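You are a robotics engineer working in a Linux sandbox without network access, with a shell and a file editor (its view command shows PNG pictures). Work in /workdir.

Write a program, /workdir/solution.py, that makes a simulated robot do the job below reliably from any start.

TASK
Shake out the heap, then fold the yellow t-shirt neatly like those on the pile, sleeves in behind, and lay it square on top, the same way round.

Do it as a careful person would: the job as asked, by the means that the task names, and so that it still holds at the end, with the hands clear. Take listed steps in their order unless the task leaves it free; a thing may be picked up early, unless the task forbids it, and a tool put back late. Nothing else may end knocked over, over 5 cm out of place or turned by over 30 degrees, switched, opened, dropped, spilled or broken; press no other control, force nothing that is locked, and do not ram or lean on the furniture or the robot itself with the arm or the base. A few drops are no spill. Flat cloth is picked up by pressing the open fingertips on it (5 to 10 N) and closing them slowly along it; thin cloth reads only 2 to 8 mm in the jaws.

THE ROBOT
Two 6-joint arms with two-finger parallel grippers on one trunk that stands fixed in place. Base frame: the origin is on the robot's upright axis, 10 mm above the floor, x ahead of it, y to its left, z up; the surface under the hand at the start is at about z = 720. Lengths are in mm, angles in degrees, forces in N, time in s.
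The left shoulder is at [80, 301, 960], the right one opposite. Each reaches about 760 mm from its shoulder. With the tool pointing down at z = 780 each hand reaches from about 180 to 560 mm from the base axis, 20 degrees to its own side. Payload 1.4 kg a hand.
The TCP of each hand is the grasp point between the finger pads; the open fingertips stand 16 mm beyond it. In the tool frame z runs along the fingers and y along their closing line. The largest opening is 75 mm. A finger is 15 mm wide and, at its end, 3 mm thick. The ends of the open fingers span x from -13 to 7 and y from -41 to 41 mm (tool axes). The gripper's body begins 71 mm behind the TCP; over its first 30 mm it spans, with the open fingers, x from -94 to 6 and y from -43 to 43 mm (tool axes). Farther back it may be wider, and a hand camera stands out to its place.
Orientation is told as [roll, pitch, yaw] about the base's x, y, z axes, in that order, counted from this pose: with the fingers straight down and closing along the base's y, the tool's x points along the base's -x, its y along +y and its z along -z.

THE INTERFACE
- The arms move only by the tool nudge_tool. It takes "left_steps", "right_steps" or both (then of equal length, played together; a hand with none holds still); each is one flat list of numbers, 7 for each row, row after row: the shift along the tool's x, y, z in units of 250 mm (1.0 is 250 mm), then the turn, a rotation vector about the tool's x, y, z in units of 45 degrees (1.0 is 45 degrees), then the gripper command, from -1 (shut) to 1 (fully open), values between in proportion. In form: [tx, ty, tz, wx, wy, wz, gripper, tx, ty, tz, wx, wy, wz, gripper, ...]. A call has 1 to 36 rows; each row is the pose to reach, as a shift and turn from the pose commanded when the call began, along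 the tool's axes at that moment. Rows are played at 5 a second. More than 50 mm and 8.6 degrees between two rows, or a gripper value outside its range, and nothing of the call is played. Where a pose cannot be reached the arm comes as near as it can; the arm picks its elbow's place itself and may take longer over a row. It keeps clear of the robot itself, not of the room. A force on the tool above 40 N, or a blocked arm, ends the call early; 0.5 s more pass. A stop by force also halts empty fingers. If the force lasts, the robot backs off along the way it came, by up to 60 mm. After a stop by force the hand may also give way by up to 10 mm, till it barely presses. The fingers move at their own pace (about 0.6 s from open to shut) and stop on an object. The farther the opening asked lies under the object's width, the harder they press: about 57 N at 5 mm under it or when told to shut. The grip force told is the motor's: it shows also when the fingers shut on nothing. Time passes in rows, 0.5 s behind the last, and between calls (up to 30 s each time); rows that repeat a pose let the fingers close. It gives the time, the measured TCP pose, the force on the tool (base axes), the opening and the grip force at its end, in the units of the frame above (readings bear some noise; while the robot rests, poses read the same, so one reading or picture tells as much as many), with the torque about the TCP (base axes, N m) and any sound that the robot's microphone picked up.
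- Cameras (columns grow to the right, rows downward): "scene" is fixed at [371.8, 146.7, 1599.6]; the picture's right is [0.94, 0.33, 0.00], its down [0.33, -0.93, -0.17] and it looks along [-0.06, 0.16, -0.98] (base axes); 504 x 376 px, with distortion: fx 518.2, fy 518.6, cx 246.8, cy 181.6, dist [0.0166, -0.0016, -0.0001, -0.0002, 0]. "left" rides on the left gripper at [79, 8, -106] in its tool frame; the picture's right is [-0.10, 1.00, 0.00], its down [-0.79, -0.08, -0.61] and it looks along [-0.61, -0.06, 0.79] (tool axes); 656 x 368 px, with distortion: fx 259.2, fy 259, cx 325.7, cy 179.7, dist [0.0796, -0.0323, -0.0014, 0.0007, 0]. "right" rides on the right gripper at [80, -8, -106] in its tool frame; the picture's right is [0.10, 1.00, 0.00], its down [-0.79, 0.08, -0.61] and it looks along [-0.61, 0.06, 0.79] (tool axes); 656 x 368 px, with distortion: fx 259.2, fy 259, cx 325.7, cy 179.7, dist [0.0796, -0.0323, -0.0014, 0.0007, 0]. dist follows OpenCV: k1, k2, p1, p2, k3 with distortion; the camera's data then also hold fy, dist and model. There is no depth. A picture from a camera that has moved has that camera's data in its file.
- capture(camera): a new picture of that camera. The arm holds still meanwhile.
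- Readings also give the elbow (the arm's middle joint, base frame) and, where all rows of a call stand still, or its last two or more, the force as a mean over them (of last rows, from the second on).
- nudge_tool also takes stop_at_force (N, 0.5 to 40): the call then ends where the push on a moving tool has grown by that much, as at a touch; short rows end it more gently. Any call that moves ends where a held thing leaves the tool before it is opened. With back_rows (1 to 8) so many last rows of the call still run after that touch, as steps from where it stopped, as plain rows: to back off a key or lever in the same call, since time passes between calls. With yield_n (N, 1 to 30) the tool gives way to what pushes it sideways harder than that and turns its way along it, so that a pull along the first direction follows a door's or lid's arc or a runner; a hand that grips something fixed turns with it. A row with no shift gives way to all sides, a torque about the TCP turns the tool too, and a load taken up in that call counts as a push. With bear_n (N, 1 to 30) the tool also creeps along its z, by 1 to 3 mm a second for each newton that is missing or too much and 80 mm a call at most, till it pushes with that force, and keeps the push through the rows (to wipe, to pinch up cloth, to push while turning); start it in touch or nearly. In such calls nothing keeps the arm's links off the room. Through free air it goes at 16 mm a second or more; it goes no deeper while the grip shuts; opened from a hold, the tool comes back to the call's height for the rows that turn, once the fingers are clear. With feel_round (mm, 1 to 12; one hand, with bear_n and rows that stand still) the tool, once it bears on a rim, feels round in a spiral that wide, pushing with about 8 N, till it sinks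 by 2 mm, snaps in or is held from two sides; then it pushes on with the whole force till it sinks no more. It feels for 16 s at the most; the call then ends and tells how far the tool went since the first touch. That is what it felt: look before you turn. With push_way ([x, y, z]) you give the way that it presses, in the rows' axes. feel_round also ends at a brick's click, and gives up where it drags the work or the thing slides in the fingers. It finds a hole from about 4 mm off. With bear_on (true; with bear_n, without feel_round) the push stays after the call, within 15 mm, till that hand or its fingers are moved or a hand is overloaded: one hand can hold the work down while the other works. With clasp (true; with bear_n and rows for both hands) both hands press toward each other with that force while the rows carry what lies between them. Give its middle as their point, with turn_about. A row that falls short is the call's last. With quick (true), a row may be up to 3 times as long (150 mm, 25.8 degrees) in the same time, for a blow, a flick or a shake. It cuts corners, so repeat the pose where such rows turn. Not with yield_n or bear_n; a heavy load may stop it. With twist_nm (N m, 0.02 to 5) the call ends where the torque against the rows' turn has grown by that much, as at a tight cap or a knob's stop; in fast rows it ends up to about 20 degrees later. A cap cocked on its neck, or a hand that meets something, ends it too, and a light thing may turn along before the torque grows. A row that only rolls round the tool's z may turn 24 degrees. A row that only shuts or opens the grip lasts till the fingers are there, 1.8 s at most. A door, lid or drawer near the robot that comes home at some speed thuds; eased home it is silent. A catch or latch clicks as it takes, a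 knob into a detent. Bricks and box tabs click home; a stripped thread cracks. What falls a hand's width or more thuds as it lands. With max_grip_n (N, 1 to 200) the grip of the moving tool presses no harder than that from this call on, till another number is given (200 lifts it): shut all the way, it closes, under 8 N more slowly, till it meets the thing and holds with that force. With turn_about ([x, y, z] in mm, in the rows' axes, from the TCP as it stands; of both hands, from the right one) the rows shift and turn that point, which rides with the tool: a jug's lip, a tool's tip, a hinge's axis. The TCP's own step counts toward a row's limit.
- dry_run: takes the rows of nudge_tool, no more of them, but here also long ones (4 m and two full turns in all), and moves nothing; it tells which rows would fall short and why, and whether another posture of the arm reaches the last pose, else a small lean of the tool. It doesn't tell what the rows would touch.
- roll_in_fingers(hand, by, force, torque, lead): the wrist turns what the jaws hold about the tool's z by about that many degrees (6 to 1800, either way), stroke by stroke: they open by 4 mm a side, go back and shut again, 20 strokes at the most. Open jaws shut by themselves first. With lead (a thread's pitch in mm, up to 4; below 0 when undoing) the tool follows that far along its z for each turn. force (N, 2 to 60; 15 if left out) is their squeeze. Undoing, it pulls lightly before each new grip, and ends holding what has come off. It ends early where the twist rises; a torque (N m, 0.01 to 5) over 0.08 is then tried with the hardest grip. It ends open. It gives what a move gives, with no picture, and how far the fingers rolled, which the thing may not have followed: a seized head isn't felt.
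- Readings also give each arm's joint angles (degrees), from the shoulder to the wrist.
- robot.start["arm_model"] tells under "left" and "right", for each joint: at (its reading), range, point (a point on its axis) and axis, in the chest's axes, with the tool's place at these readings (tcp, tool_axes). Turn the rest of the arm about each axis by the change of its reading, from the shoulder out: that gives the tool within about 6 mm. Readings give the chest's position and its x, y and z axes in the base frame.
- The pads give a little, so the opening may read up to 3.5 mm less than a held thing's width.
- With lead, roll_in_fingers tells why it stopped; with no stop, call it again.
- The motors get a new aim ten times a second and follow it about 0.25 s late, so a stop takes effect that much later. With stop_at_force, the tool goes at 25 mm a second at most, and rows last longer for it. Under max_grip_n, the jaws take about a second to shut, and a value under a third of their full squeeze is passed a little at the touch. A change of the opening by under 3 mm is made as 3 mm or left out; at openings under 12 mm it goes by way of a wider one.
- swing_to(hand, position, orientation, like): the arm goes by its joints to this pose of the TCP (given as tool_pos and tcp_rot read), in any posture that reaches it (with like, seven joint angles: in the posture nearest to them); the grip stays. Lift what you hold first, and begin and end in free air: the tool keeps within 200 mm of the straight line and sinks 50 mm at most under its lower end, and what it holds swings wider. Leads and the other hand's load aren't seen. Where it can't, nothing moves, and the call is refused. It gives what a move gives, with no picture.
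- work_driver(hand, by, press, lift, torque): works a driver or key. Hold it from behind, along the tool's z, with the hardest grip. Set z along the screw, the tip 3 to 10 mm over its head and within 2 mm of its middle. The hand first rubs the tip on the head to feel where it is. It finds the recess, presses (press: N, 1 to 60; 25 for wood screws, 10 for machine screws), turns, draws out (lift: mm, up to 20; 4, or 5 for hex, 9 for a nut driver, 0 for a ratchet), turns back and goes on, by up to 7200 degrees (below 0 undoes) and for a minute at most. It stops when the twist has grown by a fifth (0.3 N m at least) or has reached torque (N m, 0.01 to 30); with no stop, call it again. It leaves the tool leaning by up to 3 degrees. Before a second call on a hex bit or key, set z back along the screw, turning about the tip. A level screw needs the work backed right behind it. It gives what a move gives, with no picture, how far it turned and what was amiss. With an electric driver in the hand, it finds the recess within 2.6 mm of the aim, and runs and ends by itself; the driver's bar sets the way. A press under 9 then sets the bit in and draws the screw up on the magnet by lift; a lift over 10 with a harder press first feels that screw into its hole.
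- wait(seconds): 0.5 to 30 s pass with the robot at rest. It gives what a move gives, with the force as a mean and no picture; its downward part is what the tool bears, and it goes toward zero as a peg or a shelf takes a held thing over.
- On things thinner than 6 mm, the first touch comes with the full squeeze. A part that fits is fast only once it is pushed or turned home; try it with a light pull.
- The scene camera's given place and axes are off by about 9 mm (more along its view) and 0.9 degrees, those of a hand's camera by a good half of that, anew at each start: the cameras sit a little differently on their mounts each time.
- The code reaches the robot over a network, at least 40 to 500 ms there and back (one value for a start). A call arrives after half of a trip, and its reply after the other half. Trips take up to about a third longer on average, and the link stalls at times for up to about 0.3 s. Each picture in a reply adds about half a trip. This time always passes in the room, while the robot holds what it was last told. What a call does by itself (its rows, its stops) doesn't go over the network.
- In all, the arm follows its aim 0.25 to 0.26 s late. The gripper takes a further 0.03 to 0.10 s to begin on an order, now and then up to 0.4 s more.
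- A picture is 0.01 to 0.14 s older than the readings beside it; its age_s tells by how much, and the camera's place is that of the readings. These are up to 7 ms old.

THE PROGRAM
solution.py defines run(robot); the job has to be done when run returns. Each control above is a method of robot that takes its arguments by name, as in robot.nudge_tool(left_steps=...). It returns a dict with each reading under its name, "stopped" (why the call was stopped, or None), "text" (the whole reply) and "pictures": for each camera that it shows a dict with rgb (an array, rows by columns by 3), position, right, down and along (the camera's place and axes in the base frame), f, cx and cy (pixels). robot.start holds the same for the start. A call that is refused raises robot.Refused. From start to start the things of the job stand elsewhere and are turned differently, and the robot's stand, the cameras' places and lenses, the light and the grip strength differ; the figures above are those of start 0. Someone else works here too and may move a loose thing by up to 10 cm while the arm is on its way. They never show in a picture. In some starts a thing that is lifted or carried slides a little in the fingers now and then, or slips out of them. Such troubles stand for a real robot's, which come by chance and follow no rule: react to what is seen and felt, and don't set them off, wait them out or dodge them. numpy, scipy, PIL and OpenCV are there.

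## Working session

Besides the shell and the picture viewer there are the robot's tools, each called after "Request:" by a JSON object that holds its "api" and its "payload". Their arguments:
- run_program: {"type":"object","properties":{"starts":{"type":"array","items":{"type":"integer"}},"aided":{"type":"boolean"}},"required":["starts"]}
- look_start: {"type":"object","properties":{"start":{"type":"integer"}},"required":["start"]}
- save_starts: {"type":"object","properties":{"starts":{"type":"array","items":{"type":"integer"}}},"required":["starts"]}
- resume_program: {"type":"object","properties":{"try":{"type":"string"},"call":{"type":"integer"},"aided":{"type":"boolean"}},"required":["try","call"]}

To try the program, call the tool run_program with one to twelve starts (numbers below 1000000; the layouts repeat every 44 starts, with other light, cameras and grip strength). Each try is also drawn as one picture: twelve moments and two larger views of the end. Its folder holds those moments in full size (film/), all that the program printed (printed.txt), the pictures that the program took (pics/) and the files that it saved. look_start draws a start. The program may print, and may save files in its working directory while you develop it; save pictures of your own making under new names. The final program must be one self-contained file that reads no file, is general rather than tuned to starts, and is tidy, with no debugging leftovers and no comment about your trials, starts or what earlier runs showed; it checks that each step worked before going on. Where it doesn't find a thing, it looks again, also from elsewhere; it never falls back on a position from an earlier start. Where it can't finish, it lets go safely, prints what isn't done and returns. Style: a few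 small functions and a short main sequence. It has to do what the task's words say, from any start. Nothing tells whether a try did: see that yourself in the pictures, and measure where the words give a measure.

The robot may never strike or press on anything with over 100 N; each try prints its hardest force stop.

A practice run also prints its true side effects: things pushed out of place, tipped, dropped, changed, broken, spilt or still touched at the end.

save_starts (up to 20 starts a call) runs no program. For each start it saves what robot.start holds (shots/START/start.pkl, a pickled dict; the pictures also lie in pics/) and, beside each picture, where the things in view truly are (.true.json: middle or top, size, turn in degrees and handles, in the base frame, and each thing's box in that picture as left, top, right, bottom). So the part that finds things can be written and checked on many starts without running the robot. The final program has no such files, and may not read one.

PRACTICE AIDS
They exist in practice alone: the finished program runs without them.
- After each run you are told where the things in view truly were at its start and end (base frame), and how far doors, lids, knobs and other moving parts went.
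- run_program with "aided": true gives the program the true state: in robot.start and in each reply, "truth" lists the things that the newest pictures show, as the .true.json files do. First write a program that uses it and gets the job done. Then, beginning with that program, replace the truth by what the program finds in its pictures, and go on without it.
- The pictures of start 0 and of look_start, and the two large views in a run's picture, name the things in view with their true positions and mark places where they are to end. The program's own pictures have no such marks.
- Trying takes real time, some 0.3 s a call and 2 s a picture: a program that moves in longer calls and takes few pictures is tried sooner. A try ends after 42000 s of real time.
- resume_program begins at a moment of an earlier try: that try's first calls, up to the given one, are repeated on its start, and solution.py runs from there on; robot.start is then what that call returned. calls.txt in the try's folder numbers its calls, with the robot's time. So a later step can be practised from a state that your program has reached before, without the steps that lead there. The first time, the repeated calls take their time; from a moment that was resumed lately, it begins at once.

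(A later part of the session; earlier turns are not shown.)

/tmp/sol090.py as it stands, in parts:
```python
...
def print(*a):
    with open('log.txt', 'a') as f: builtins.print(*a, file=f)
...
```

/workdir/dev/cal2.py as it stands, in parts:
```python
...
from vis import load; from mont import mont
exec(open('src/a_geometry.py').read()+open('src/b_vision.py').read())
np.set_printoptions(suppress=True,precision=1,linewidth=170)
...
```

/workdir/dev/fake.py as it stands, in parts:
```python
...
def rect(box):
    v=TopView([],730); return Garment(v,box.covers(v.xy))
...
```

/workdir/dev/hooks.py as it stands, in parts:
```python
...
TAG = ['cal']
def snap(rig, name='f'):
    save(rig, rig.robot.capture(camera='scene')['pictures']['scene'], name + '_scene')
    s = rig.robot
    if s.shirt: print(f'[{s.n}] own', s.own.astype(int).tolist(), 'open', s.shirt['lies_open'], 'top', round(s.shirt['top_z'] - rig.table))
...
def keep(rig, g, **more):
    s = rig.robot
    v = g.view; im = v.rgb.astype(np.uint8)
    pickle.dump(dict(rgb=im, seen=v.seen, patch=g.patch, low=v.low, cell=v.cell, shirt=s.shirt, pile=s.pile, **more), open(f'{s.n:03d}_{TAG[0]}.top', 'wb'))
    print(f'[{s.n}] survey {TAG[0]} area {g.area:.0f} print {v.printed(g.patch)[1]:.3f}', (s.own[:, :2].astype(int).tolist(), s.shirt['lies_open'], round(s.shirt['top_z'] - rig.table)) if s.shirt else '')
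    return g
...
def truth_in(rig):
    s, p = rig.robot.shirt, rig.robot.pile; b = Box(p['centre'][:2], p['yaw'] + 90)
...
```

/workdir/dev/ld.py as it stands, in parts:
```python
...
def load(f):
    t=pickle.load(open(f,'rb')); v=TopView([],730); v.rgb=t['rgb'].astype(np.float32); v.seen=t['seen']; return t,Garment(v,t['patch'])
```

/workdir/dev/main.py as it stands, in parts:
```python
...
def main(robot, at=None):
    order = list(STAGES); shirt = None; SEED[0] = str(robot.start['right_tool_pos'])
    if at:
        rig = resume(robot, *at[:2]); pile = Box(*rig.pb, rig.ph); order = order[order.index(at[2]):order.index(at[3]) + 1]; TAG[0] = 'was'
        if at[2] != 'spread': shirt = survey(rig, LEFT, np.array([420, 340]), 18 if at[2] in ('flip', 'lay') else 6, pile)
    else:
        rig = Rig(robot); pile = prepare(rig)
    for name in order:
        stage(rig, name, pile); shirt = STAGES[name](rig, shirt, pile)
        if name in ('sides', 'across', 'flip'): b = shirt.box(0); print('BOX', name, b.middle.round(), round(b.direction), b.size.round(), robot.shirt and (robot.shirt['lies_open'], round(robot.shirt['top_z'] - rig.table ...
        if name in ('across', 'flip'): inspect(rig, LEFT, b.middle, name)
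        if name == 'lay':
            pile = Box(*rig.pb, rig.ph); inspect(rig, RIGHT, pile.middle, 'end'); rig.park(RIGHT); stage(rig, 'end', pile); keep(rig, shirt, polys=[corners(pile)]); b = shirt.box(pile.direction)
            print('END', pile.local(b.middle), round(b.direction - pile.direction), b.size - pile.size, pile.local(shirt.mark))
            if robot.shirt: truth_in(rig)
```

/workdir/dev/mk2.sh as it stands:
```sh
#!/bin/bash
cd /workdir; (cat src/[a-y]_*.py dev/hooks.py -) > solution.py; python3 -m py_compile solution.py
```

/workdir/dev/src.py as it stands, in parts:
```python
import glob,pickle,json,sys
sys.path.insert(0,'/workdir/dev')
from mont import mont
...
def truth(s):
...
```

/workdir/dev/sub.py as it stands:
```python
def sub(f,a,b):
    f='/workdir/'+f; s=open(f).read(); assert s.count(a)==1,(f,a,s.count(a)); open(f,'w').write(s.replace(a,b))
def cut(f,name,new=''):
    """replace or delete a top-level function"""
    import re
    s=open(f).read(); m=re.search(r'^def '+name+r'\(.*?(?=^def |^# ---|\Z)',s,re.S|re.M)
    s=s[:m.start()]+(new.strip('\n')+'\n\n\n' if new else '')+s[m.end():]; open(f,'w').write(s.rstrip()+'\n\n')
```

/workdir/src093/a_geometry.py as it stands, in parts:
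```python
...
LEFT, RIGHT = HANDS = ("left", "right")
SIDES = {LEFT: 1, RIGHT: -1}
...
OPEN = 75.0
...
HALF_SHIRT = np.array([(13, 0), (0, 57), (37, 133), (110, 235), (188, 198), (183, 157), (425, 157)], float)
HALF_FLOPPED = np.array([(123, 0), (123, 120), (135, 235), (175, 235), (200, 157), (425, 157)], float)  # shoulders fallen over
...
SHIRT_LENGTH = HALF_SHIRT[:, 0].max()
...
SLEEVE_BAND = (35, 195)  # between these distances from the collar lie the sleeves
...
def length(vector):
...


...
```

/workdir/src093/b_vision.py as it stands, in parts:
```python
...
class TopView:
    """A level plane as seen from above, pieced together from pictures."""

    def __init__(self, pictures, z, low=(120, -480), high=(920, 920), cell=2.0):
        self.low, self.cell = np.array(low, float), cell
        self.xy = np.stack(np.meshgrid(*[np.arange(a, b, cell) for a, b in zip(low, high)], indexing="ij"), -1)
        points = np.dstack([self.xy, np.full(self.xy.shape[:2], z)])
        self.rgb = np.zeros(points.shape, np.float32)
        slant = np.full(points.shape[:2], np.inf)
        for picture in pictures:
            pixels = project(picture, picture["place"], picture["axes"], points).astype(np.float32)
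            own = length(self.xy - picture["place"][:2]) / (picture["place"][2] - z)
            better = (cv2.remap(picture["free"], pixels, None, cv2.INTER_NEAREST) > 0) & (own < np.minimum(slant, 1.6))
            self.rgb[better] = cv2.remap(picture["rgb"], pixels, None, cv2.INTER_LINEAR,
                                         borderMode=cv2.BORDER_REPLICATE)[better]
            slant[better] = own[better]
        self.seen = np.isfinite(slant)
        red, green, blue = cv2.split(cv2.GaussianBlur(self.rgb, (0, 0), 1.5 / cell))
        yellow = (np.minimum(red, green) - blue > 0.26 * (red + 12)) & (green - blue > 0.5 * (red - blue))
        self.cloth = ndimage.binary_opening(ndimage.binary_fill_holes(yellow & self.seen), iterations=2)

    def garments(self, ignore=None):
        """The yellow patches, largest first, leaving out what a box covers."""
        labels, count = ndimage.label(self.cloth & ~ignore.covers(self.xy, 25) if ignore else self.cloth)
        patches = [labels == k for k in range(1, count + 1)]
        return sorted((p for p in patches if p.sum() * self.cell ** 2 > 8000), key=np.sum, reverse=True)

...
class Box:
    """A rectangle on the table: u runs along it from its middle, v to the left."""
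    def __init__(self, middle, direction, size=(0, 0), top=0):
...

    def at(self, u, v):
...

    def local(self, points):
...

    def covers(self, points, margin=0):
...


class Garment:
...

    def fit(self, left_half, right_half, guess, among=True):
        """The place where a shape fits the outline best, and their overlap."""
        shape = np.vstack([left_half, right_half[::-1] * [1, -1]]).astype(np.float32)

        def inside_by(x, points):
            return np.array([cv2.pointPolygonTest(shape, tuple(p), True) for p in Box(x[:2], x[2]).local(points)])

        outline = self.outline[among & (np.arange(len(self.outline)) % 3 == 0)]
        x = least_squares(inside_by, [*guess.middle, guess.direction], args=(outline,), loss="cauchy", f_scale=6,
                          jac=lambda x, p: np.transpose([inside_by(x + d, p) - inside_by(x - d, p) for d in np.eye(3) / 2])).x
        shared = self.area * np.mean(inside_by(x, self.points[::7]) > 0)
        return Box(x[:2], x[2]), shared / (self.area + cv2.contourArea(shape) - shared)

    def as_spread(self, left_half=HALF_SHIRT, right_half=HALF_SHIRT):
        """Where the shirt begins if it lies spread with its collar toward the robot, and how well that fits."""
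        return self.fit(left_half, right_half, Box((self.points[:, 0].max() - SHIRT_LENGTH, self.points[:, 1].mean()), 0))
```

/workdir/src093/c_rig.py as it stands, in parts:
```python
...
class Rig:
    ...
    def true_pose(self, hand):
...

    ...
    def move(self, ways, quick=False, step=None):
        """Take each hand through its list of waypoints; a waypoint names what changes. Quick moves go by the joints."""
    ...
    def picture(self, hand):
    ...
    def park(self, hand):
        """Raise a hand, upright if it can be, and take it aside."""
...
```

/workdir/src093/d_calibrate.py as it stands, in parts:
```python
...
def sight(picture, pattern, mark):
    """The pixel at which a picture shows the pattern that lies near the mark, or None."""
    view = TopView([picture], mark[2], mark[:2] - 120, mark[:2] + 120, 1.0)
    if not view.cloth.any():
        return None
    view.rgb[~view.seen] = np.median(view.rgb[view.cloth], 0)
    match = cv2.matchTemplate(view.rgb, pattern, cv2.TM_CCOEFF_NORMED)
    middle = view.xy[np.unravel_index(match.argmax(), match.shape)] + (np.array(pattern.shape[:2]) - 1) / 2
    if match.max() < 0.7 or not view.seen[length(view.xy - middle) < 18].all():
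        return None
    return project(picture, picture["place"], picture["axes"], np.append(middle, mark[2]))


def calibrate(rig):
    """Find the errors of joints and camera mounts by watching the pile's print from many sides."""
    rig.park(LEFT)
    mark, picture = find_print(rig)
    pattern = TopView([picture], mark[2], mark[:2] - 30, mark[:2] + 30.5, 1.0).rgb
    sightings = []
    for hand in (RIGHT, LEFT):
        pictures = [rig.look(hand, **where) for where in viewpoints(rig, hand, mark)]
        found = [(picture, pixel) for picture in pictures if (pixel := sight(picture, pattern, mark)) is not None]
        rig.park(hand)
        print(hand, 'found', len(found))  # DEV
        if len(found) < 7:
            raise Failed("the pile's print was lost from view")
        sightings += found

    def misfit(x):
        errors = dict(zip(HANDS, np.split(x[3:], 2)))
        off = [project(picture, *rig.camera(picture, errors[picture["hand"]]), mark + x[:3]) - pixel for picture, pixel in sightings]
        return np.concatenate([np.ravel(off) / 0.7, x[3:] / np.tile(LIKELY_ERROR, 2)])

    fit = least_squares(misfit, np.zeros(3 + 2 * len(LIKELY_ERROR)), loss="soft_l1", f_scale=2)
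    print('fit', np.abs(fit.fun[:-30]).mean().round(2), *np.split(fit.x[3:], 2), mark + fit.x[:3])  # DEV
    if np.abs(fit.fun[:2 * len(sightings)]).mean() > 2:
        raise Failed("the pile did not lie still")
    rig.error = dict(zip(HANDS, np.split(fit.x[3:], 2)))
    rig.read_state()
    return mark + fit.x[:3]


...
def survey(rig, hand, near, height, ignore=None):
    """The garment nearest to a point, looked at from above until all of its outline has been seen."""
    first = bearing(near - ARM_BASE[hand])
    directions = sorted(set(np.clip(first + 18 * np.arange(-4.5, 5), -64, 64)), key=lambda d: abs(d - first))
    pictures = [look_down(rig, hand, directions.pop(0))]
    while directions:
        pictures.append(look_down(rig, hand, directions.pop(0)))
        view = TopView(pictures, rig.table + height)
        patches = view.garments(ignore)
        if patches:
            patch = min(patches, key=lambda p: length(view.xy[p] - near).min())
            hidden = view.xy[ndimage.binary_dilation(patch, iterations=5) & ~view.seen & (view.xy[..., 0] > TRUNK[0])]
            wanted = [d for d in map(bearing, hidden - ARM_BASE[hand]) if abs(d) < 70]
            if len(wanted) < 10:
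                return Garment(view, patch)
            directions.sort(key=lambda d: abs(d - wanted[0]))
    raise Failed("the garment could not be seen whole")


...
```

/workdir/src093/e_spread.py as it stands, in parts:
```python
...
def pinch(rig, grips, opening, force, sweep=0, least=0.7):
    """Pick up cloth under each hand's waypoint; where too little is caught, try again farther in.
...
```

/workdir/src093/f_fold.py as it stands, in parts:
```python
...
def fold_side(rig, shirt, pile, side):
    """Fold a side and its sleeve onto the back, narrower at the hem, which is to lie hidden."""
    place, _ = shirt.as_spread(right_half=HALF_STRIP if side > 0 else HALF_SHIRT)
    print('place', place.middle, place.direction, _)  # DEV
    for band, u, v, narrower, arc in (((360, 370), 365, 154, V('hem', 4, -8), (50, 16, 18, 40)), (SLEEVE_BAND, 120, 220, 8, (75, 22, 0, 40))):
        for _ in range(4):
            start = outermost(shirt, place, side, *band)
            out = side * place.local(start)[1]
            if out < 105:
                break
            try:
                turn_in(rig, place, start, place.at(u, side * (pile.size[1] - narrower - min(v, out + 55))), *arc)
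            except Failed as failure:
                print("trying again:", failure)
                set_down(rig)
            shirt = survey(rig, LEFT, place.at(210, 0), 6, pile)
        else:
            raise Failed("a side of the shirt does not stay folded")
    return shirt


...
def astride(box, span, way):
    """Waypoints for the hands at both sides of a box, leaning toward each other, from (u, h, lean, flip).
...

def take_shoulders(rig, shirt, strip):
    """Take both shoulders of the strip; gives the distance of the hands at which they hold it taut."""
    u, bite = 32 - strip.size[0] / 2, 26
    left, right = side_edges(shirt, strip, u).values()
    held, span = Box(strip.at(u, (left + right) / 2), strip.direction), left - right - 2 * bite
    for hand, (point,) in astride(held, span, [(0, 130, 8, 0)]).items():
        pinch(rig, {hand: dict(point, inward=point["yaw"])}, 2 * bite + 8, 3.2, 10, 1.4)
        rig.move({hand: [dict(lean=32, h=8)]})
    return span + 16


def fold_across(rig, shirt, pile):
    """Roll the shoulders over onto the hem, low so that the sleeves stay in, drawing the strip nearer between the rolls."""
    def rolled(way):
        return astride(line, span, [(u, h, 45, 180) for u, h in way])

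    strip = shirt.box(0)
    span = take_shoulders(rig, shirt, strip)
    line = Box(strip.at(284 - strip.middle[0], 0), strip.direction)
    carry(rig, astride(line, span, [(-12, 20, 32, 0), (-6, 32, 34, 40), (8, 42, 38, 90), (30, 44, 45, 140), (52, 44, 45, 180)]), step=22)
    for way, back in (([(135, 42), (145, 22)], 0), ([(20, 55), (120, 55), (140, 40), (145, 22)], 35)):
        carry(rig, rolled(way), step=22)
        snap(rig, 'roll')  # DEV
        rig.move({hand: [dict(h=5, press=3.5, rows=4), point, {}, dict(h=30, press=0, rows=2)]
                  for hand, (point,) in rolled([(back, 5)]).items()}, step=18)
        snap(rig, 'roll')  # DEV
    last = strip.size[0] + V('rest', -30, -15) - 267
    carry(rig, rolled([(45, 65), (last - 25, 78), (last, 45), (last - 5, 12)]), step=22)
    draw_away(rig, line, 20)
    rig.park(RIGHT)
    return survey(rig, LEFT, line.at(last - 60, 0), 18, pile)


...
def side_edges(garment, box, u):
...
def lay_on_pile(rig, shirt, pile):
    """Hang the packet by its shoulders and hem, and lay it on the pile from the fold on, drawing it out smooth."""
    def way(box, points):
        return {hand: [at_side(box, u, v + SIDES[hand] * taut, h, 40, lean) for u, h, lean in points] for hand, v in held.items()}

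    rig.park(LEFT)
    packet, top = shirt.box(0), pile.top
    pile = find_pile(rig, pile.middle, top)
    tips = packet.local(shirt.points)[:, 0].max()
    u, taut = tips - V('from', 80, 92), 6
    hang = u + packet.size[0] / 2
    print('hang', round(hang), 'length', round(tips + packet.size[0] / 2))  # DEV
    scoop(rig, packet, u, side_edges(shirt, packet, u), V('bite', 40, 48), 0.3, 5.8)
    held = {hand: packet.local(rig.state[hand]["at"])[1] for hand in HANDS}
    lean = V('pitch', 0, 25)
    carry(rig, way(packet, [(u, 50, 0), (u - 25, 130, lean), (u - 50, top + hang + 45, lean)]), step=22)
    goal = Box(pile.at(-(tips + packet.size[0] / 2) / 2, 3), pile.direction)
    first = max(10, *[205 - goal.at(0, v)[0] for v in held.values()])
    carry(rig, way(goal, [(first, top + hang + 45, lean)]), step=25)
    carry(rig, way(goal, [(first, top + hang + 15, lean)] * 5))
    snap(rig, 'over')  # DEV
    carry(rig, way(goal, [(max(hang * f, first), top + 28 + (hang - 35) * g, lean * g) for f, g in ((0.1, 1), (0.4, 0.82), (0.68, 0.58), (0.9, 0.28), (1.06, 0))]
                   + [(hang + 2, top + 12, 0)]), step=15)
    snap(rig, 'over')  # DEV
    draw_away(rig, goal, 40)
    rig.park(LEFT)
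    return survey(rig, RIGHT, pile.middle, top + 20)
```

View /workdir/view/a.png

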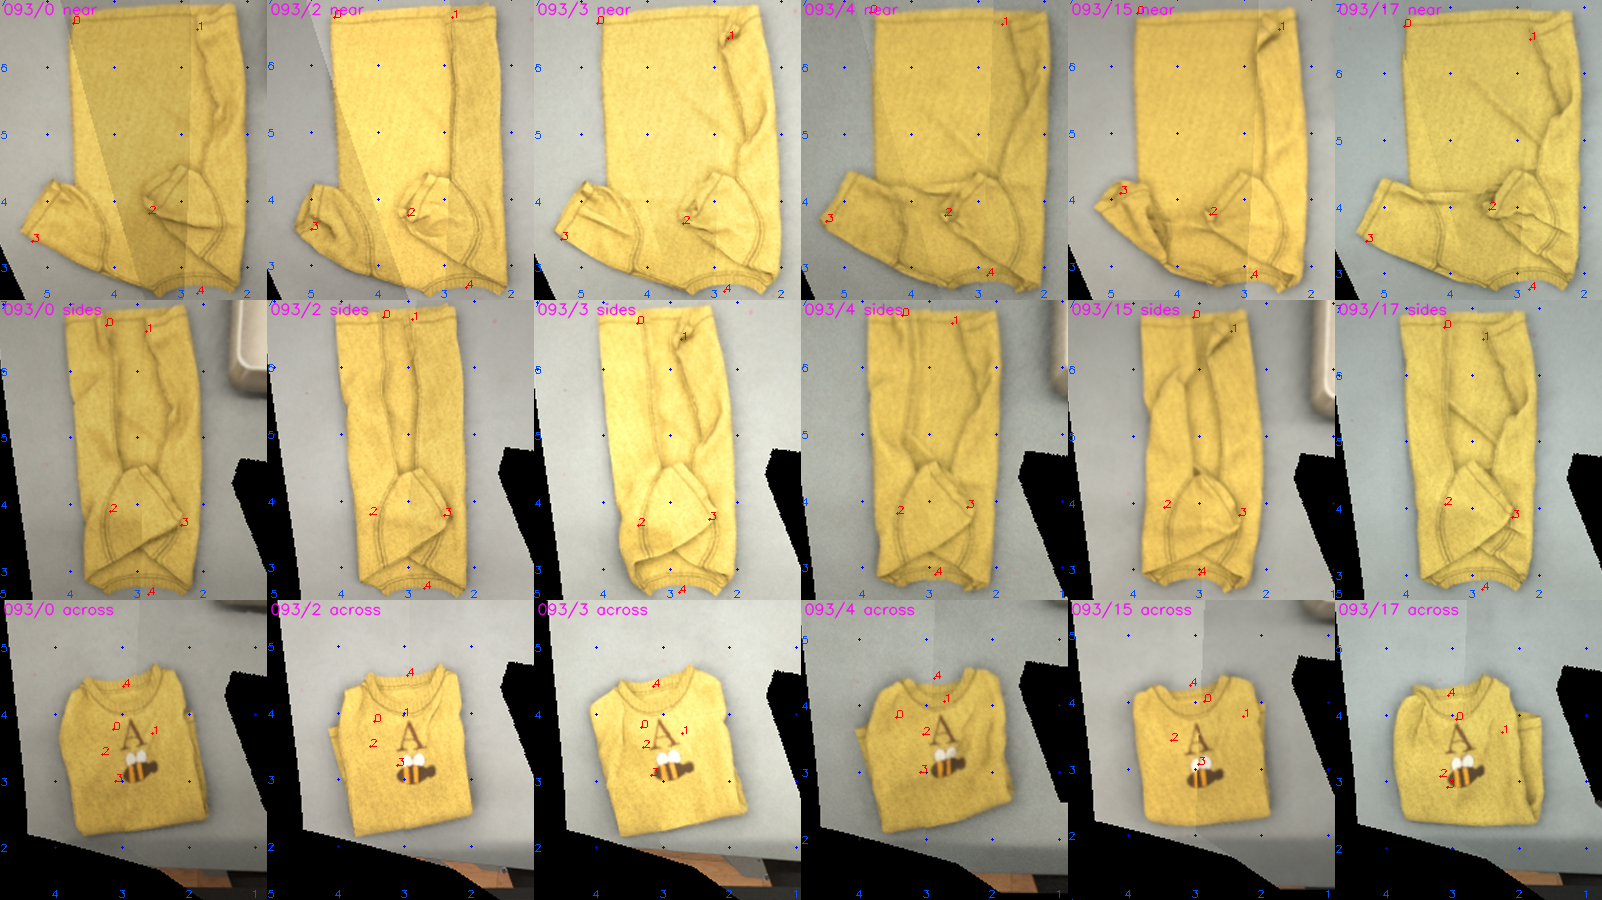

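```bash
cd /workdir; ls dev; cat dev/colfit.py | head -60; cat dev/fake.py; for s in 2 3; do sed -n '/CHECKPOINT lay/,/survey lay.*/p' runs/093_start$s/log.txt | tail -1;  sed -n '/^hang/,/CHECKPOINT end/p' runs/093_start$s/log.txt | grep -v 'l-18' | sed -e 's/ t=[0-9]* w=[0-9]*//' -e 's/  */ /g' -e 's/\[ /[/g' -e 's/, /,/g'| cut -c1-130; done
```

```text
balls.npy
cal2.py
cal3.py
caldata.pkl
calfit.py
chain.py
colfit.py
fake.py
film.py
grid.py
hooks.py
l2.sh
last.sh
ld.py
lib.py
main.py
mk.sh
mk2.sh
mont.py
nth.py
seq.py
show.py
show.sh
src.py
stereo.py
sub.py
sum.sh
tops.py
tp.py
truth.py
tv.py
vis.py
import json,glob,re,sys,builtins
sys.path.insert(0,'dev')
from lib import *
print=builtins.print
from scipy.optimize import least_squares
np.set_printoptions(precision=0,linewidth=150)
D=sum([json.load(open(f)) for f in glob.glob('runs/030*/dry.json')],[])
home={'left':(np.array([385,377,992.]),frames(-30,20)),'right':(np.array([354,-196,992.]),frames(40,20))}
def pose(s,d,t):
    p0,R0=home[s]; p=np.array(d[s][:3]); R=frames(*d[s][3:])
    Rt=R0@Rot.from_rotvec(Rot.from_matrix(R0.T@R).as_rotvec()*t).as_matrix()
    return (p0-R0@TIP)*(1-t)+t*(p-R@TIP)+Rt@TIP,Rt
def chain(s,p,R):
    az,sh,el=np.radians(posture(s,p,R))[:3]; o=np.array([np.cos(az),np.sin(az),0])
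    j2=np.r_[BASE[s],960]+20*o; j3=j2+264*(np.sin(sh)*o+np.cos(sh)*UP); j4=j3+252.2*(np.sin(sh+el)*o+np.cos(sh+el)*UP)
    return [j2,j3,j4,p-R@(TIP+[44,0,166.3])]

if __name__=='__main__':
  S=[];Y=[]
  for d in D:
    if 'body' in d['text']: continue
    for t in (.6,.75,.88,1):
        P=[pose(s,d,t) for s in SIDES]; S.append([np.vstack([p,R.T,chain(s,p,R)]) for s,(p,R) in zip(SIDES,P)])
    Y.append('every row' in d['text'])
  S=np.array(S);Y=np.array(Y)
x0=np.array([[-3,0,-20,15],[-20,0,-55,25],[-25,0,-105,40],[-70,0,-105,40],[-44,0,-145,40],[85,8,-130,22],[35,0,-130,15]],float).ravel().tolist()+[40,45,40,40,45]
x0=np.array(x0)
def balls(x,A,sg):
    T=x[:-5].reshape(-1,4); C=A[:,:1]+np.einsum('kj,nji->nki',T[:,:3]*[1,sg,1],A[:,1:4])
    j3,j4,j5=A[:,5],A[:,6],A[:,7]
    C=np.concatenate([C,np.stack([j5,j4,j4*.75+j3*.25,(j4+j3)/2,j4*.25+j3*.75,j3],1)],1)
    return C,np.r_[T[:,3],x[-5],x[-4],x[-3],x[-2],x[-2],x[-1]]
def balls2(x,A,sg):
    C,r=balls(x[:-2],A,sg); j2,j4,j5=A[:,4],A[:,6],A[:,7]
    n=np.cross(UP,j5-j2); n/=np.linalg.norm(n,axis=1)[:,None]; ax=np.cross(j5-j4,n)/74
    return np.concatenate([C,(j5+ax*x[-2])[:,None]],1),np.r_[r,x[-1]]
x0=np.r_[x0,40,30]
def gap(x,S):
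    (A,r),(B,_)=balls2(x,S[:,0],1),balls2(x,S[:,1],-1)
    return (np.linalg.norm(A[:,:,None]-B[:,None],axis=-1)-r[:,None]-r).reshape(len(A),-1).min(1)
def clearance(L,R):
    x=np.load('/workdir/dev/balls.npy')
    P=[(np.array(v[:3],float)+[0,0,730],frames(*v[3:])) for v in (L,R)]
    return gap(x,np.array([[np.vstack([p,R.T,chain(s,p,R)]) for s,(p,R) in zip(SIDES,P)]]))[0]
if __name__=='__main__':
  g=gap(x0,S).reshape(-1,4).min(1); keep=abs(g-20)<70; S2=S[np.repeat(keep,4)]; Y2=Y[keep]
  def res(x):
    g=gap(x,S2).reshape(-1,4).min(1); return np.r_[np.sqrt(2*np.logaddexp(0,np.where(Y2,-g,g)/3)),(x-x0)/15]
  x=least_squares(res,x0,loss='soft_l1',f_scale=3,max_nfev=60).x
  g=gap(x,S).reshape(-1,4).min(1); print(x[:-7].reshape(-1,4),x[-7:]); print(np.percentile(g[Y==0],[75,90,95,99,100]),np.percentile(g[Y==1],[0,.5,1,2,5,10]),((g>0)==Y).mean())
  np.save('dev/balls.npy',x)
"""kinematic stand-in: python3 dev/fake.py <<E code using rig E"""
import sys,io,contextlib; sys.path.insert(0,'/workdir/dev')
import colfit as CF
exec(open('/workdir/dev/src.py').read())
BALLS=np.load('/workdir/dev/balls.npy')
class Fake:
    class Refused(Exception): pass
    def __init__(s,n=2):
        s.start=pickle.load(open(f'/workdir/shots/{n}/start.pkl','rb')); s.r=dict(s.start); s.m=mounts(n); s.verbose=1; s.t=0
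    def pose(s,a):
        R=Rotation.from_euler('xyz',s.r[a+'_tcp_rot'],degrees=True).as_matrix()@DOWN; return np.array(s.r[a+'_tool_pos']),R
    def swing_to(s,**k): return s.r
    def capture(s,camera):
        p,R=s.pose(camera); o,C=s.m[camera]; C=R@C
        return {'pictures':{camera:dict(s.start['pictures'][camera],position=p+R@(TIP+o),right=C[:,0],down=C[:,1],along=C[:,2])}}
    def nudge_tool(s,quick=False,**k):
        P0={a:s.pose(a) for a in HANDS}; G=[]; low=[]; near=[]; ln={a:[] for a in HANDS}
        for i in range(len(next(iter(k.values())))//7):
            for a in HANDS:
                if a+'_steps' in k:
                    r=np.array(k[a+'_steps'][7*i:7*i+7]); p,R=P0[a]; p=p+R@r[:3]*250; R=R@Rotation.from_rotvec(r[3:6]*45,degrees=True).as_matrix(); q,Q=s.pose(a)
                    assert length(p-q)<(150 if quick else 50) and np.degrees(Rotation.from_matrix(Q.T@R).magnitude())<(25.8 if quick else 8.6)
                    s.r[a+'_tool_pos']=p; s.r[a+'_tcp_rot']=Rotation.from_matrix(R@DOWN).as_euler('xyz',degrees=True); s.r[a+'_gripper_width']=max(7,(r[6]+1)*37.5)
                    c=p+R@(TIP+LENS); low.append(c[2]-730); near.append(min(c[0],p[0]-23) if abs(p[1])<520 and min(c[2],p[2])<900 else 999); ln[a].append(-Rotation.from_matrix(R@DOWN).as_euler('ZYX',degrees=True)[1])
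            P=[s.pose(a) for a in HANDS]
            G.append(CF.gap(BALLS,np.array([[np.vstack([p+R@TIP,R.T,CF.chain(a,p+R@TIP,R)]) for a,(p,R) in zip(HANDS,P)]]))[0])
        s.t+=.2*len(G)+.7
        if s.verbose or min(G)<15 or min(near)<192 or min(low)<35: print(f'rows {len(G)} gap {min(G):.0f}@{np.argmin(G)} camh {min(low):.0f} camx {min(near):.0f}',*[f'{a[0]} {s.pose(a)[0].round()} lean {min(v):.0f}..{max(v):.0f}' for a,v in ln.items() if v])
        return s.r
hands=snap=checkpoint=keep=lambda *a,**k:0
V=lambda n,*o:o[-1]
robot=Fake(); rig=Rig(robot)
def rect(box):
    v=TopView([],730); return Garment(v,box.covers(v.xy))
if __name__=='__main__': exec(sys.stdin.read())
[257] survey lay area 37336 print 0.331 ([[387, 346], [396, 302], [350, 352], [322, 311], [456, 296]], 0.29, 38)
hang 155 length 235
VAR bite 48
[258] L [374 378 58] l-0 e[1 0 -4] g74.8 R [393 252 71] l37 e[1 2 5] g75.0 
[259] L [372 358 13] l-2 e[-4 -7 1] g9.2 R [391 266 15] l21 e[1 1 0] g8.0 
[262] own [[385,347,739],[398,304,741],[345,342,756],[326,307,743],[456,299,736]] open 0.25 top 46
VAR pitch 25
[263] L [322 358 239] l29 e[-3 -6 -5] g9.0 R [342 255 239] l31 e[0 4 -5] g7.8 
[264] L [257 -43 246] l31 e[-9 -2 2] g9.0 R [220 -136 251] l33 e[2 7 7] g7.8 
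[265] L [259 -44 217] l31 e[-7 -3 3] g9.0 R [220 -136 222] l33 e[3 7 9] g7.8 
[266] own [[266,-58,943],[247,-102,945],[228,-37,942],[208,-71,905],[293,-131,960]] open 0.16 top 256
[267] L [395 -112 59] l1 e[-4 -8 7] g9.0 R [357 -205 57] l2 e[7 2 5] g7.8 
[268] own [[401,-127,781],[380,-169,783],[366,-106,798],[331,-132,783],[428,-203,776]] open 0.25 top 94
[269] L [420 -52 129] l0 e[-4 0 -6] g40.0 R [322 -257 132] l-0 e[-2 1 -2] g40.0 
[270] L [222 644 215] l10 e[-8 4 -7] g75.0 
[274] survey lay area 38224 print 0.299 ([[402,-126],[382,-167],[368,-106],[331,-131],[430,-202]],0.26,85)
[285] R [288 -481 236] l10 e[-2 -1 -6] g74.8 
CHECKPOINT end 285
[240] survey lay area 37852 print 0.341 ([[380, 333], [372, 271], [351, 329], [309, 318], [442, 315]], 0.3, 53)
hang 141 length 233
VAR bite 48
[241] L [357 367 61] l0 e[0 3 -1] g75.0 R [380 236 61] l32 e[-4 -3 -5] g74.5 
[242] L [357 345 14] l-1 e[-2 -6 2] g9.5 R [382 254 15] l16 e[1 0 1] g7.8 
[245] own [[381,330,734],[372,278,733],[348,325,738],[310,316,733],[441,313,726]] open 0.25 top 59
VAR pitch 25
[246] L [306 340 230] l29 e[-4 -5 -4] g9.5 R [333 239 231] l31 e[-1 3 -3] g7.8 
[247] L [269 -168 239] l31 e[0 -6 5] g9.5 R [288 -266 236] l31 e[-5 5 2] g7.8 
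[248] L [269 -170 212] l31 e[0 -8 7] g9.5 R [289 -267 208] l31 e[-3 5 4] g7.8 
[249] own [[304,-182,930],[282,-241,922],[267,-188,921],[241,-192,897],[352,-202,921]] open 0.18 top 254
[250] L [404 -142 66] l2 e[5 -7 9] g9.5 R [424 -238 62] l1 e[2 6 6] g7.7 
[251] own [[437,-151,776],[415,-210,779],[399,-158,782],[364,-163,776],[486,-171,768]] open 0.25 top 105
[252] L [386 -77 134] l0 e[-1 2 -6] g39.6 R [434 -299 136] l0 e[0 2 -3] g39.4 
[253] L [225 644 220] l10 e[-5 4 -2] g74.6 
[257] survey lay area 39072 print 0.334 ([[438,-148],[416,-209],[399,-157],[364,-162],[488,-168]],0.27,95)
[266] R [410 -123 331] l-17 e[-5 3 3] g74.5 
[268] R [294 -482 237] l10 e[4 -2 -4] g74.5 
CHECKPOINT end 268
```

```bash
cd /workdir; python3 - <<'E'
exec(open('dev/sub.py').read())
cut('src/f_fold.py','take_shoulders','''def take_shoulders(rig, shirt, strip):
    """Take both shoulders of the strip; gives the distance of the hands at which they hold it taut."""
    along, across = strip.local(shirt.points).T
    grips, bite = {}, 26
    for hand, side in SIDES.items():
        u = along[side * across > 40].min() + 35
        edge = side_edges(shirt, strip, u)[hand]
        point, = astride(strip, 2 * (abs(edge) - bite), [(u, 130, 14, 0)])[hand]
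        grips[hand] = dict(point, inward=point["yaw"])
    if V('both', 1, 1, 0):  # DEV
        pinch(rig, grips, 2 * bite + 8, 3.2, 10, 1.4)
    else:  # DEV
        for hand in grips: pinch(rig, {hand: grips[hand]}, 2 * bite + 8, 3.2, 18, 1.4); rig.move({hand: [dict(lean=32, h=8)]})  # DEV
    return length(grips[LEFT]["at"] - grips[RIGHT]["at"]) + V('taut', 10, 16)


''')
E
python3 dev/fake.py <<'E'
for y,d in ((296,3),(280,0),(305,6)):
    rig.park(LEFT); rig.park(RIGHT); print('--',y)
    V=lambda n,*o:o[0]
    b=Box((483,y),d,(415,160)); g=rect(b); take_shoulders(rig,g,b)
    for a in HANDS: p,R=rig.true_pose(a); print(a,R[:,2].round(2))
E
```

```text
rows 5 gap 193@0 camh 328 camx 999 l [227. 635. 967.] lean -0..10
rows 7 gap 333@0 camh 348 camx 999 r [ 284. -480.  987.] lean -0..10
-- 296
rows 12 gap 89@11 camh 169 camx 224 l [304. 354. 798.] lean -0..10 r [317. 220. 798.] lean 2..15
rows 20 gap 70@16 camh 95 camx 222 l [305. 344. 758.] lean -1..0 r [317. 230. 758.] lean 1..3
left [ 0.  -0.2 -1. ]
right [-0.   0.2 -1. ]
rows 6 gap 49@1 camh 202 camx 234 l [227. 635. 967.] lean -0..10
rows 12 gap 184@1 camh 201 camx 296 r [ 284. -480.  987.] lean 2..12
-- 280
rows 12 gap 86@10 camh 170 camx 229 l [308. 348. 798.] lean -0..10 r [314. 214. 798.] lean 1..15
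rows 20 gap 72@16 camh 96 camx 227 l [308. 338. 758.] lean -1..-0 r [314. 224. 758.] lean 1..2
left [ 0.  -0.2 -1. ]
right [ 0.   0.2 -1. ]
rows 6 gap 49@1 camh 202 camx 239 l [227. 635. 967.] lean -0..10
rows 12 gap 179@1 camh 202 camx 293 r [ 284. -480.  987.] lean 1..11
-- 305
rows 12 gap 88@11 camh 168 camx 220 l [301. 354. 798.] lean -0..10 r [322. 219. 798.] lean 2..15
rows 20 gap 68@16 camh 94 camx 219 l [302. 344. 758.] lean -1..0 r [321. 229. 758.] lean 2..3
left [ 0.  -0.2 -1. ]
right [-0.   0.2 -1. ]
```

```bash
cd /workdir; python3 - <<'E'
exec(open('dev/sub.py').read())
f='src/b_vision.py'
sub(f,'''    def __init__(self, pictures, z, low=(120, -480), high=(920, 920), cell=2.0):''','''    def __init__(self, pictures, z, ignore=None, low=(120, -480), high=(920, 920), cell=2.0):''')
sub(f,'''"""A level plane as seen from above, pieced together from pictures."""''','''"""A level plane as seen from above, pieced together from pictures; cloth within the box to ignore does not count."""''')
sub(f,'''        self.seen = np.isfinite(slant)
''','''        self.seen = np.isfinite(slant)
        self.known = self.seen & ~ignore.covers(self.xy, 20) if ignore else self.seen
''')
sub(f,'''    def garments(self, ignore=None):
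        """The yellow patches, largest first, leaving out what a box covers."""
        labels, count = ndimage.label(self.cloth & ~ignore.covers(self.xy, 25) if ignore else self.cloth)
''','''    def garments(self):
        """The yellow patches, largest first."""
        labels, count = ndimage.label(self.cloth & self.known)
''')
sub(f,'''    def fit(self, left_half, right_half, guess, among=True):
        """The place where a shape fits the outline best, and their overlap."""
''','''    def as_spread(self, left_half=HALF_SHIRT, right_half=HALF_SHIRT):
        """Where the shirt begins if it lies in this shape with its collar toward the robot, and their overlap."""
''')
sub(f,'''        outline = self.outline[among & (np.arange(len(self.outline)) % 3 == 0)]
        x = least_squares(inside_by, [*guess.middle, guess.direction], args=(outline,), loss="cauchy", f_scale=6,
                          jac=lambda x, p: np.transpose([inside_by(x + d, p) - inside_by(x - d, p) for d in np.eye(3) / 2])).x
        shared = self.area * np.mean(inside_by(x, self.points[::7]) > 0)
        return Box(x[:2], x[2]), shared / (self.area + cv2.contourArea(shape) - shared)

    def as_spread(self, left_half=HALF_SHIRT, right_half=HALF_SHIRT):
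        """Where the shirt begins if it lies spread with its collar toward the robot, and how well that fits."""
        return self.fit(left_half, right_half, Box((self.points[:, 0].max() - SHIRT_LENGTH, self.points[:, 1].mean()), 0))
''','''        guess = self.points[:, 0].max() - SHIRT_LENGTH, self.points[:, 1].mean(), 0
        x = least_squares(inside_by, guess, args=(self.outline[::3],), loss="cauchy", f_scale=6,
                          jac=lambda x, p: np.transpose([inside_by(x + d, p) - inside_by(x - d, p) for d in np.eye(3) / 2])).x
        known = self.view.known[::4, ::4]
        covered, cloth = inside_by(x, self.view.xy[::4, ::4][known]) > 0, self.patch[::4, ::4][known]
        return Box(x[:2], x[2]), (covered & cloth).sum() / (covered | cloth).sum()
''')
f='src/d_calibrate.py'
sub(f,"TopView([picture], mark[2], mark[:2] - 120","TopView([picture], mark[2], None, mark[:2] - 120")
sub(f,"TopView([picture], mark[2], mark[:2] - 30","TopView([picture], mark[2], None, mark[:2] - 30")
sub(f,'''        view = TopView(pictures, rig.table + height)
        patches = view.garments(ignore)''','''        view = TopView(pictures, rig.table + height, ignore)
        patches = view.garments()''')
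f='src/f_fold.py'
sub(f,"(SLEEVE_BAND, 120, 220, 8, (75, 22, 0, 40))","(SLEEVE_BAND, V('sleeve', 95, 108), 220, 8, (75, 22, 0, 40))")
sub(f,"V('hem', 4, -8)","V('hem', 4, 10)")
sub(f,"dict(h=5, press=3.5, rows=4)","dict(h=5, press=V('press', 3.5, 5), rows=4)")
sub(f,"""step=18)
        snap(rig, 'roll')  # DEV""","""step=18)
        snap(rig, 'roll'); TAG[0] = 'hem'; rig.picture(LEFT); rig.picture(RIGHT); TAG[0] = 'across'  # DEV""")
sub(f,"V('rest', -30, -15)","V('rest', -15, -5)")
sub(f,"V('from', 80, 92)","V('from', 80, 86)")
sub(f,"V('bite', 40, 48)","V('bite', 34, 40)")
sub(f,"V('pitch', 0, 25)","25")
sub('dev/ld.py',"v.seen=t['seen'];","v.seen=t['seen']; v.known=t.get('known',v.seen);")
sub('dev/hooks.py',"seen=v.seen,","seen=v.seen, known=v.known,")
sub('dev/main.py',"""            if robot.shirt: truth_in(rig)
""","""            if robot.shirt: truth_in(rig)
            for u in (20, -30, -80):
                w = dict(at=pile.at(u, 0), yaw=pile.direction, lean=0, roll=0, spin=0, grip=OPEN)
                for v in (-45, 45):
                    rig.move({RIGHT: [dict(w, at=pile.at(u, v), h=pile.top + 60, press=0)]}, quick=True)
                    rig.move({RIGHT: [dict(h=pile.top + 8, rows=4), dict(press=3, rows=3), dict(h=pile.top + 60, press=0, rows=3)]})
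            rig.park(RIGHT); TAG[0] = 'pat'; survey(rig, RIGHT, pile.middle, pile.top + 20); truth_in(rig)
""")
E
grep -n "garments(\|\.fit(" src/*.py dev/*.py | grep -v "garments()" ; python3 - <<'E'
exec(open('/workdir/dev/ld.py').read())
import glob
for f in sorted(glob.glob('/workdir/runs/093_start1[12]/*_spread.top')):
    t,g=load(f); r=pickle.load(open(sorted(glob.glob(f[:f.rfind('/')]+'/rig*.pk'))[0],'rb')); g.view.known=g.view.seen&~Box(*r['pb']).covers(g.view.xy,25)
    print(f[14:],round(g.as_spread()[1],3),round(g.as_spread(HALF_FLOPPED,HALF_FLOPPED)[1],3))
E
dev/mk2.sh < dev/main.py
```

```text
src/b_vision.py:51:    def garments(self):
093_start11/094_spread.top 0.258 0.276
093_start11/105_spread.top 0.926 0.926
093_start11/117_spread.top 0.669 0.932
093_start11/134_spread.top 0.948 0.686
093_start11/145_spread.top 0.948 0.669
093_start12/085_spread.top 0.031 0.255
093_start12/094_spread.top 0.355 0.05
093_start12/105_spread.top 0.861 0.86
093_start12/117_spread.top 0.446 0.43
093_start12/139_spread.top 0.693 0.897
093_start12/150_spread.top 0.849 0.845
093_start12/162_spread.top 0.448 0.514
093_start12/182_spread.top 0.55 0.754
093_start12/193_spread.top 0.895 0.895
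093_start12/205_spread.top 0.473 0.579
093_start12/227_spread.top 0.685 0.935
```

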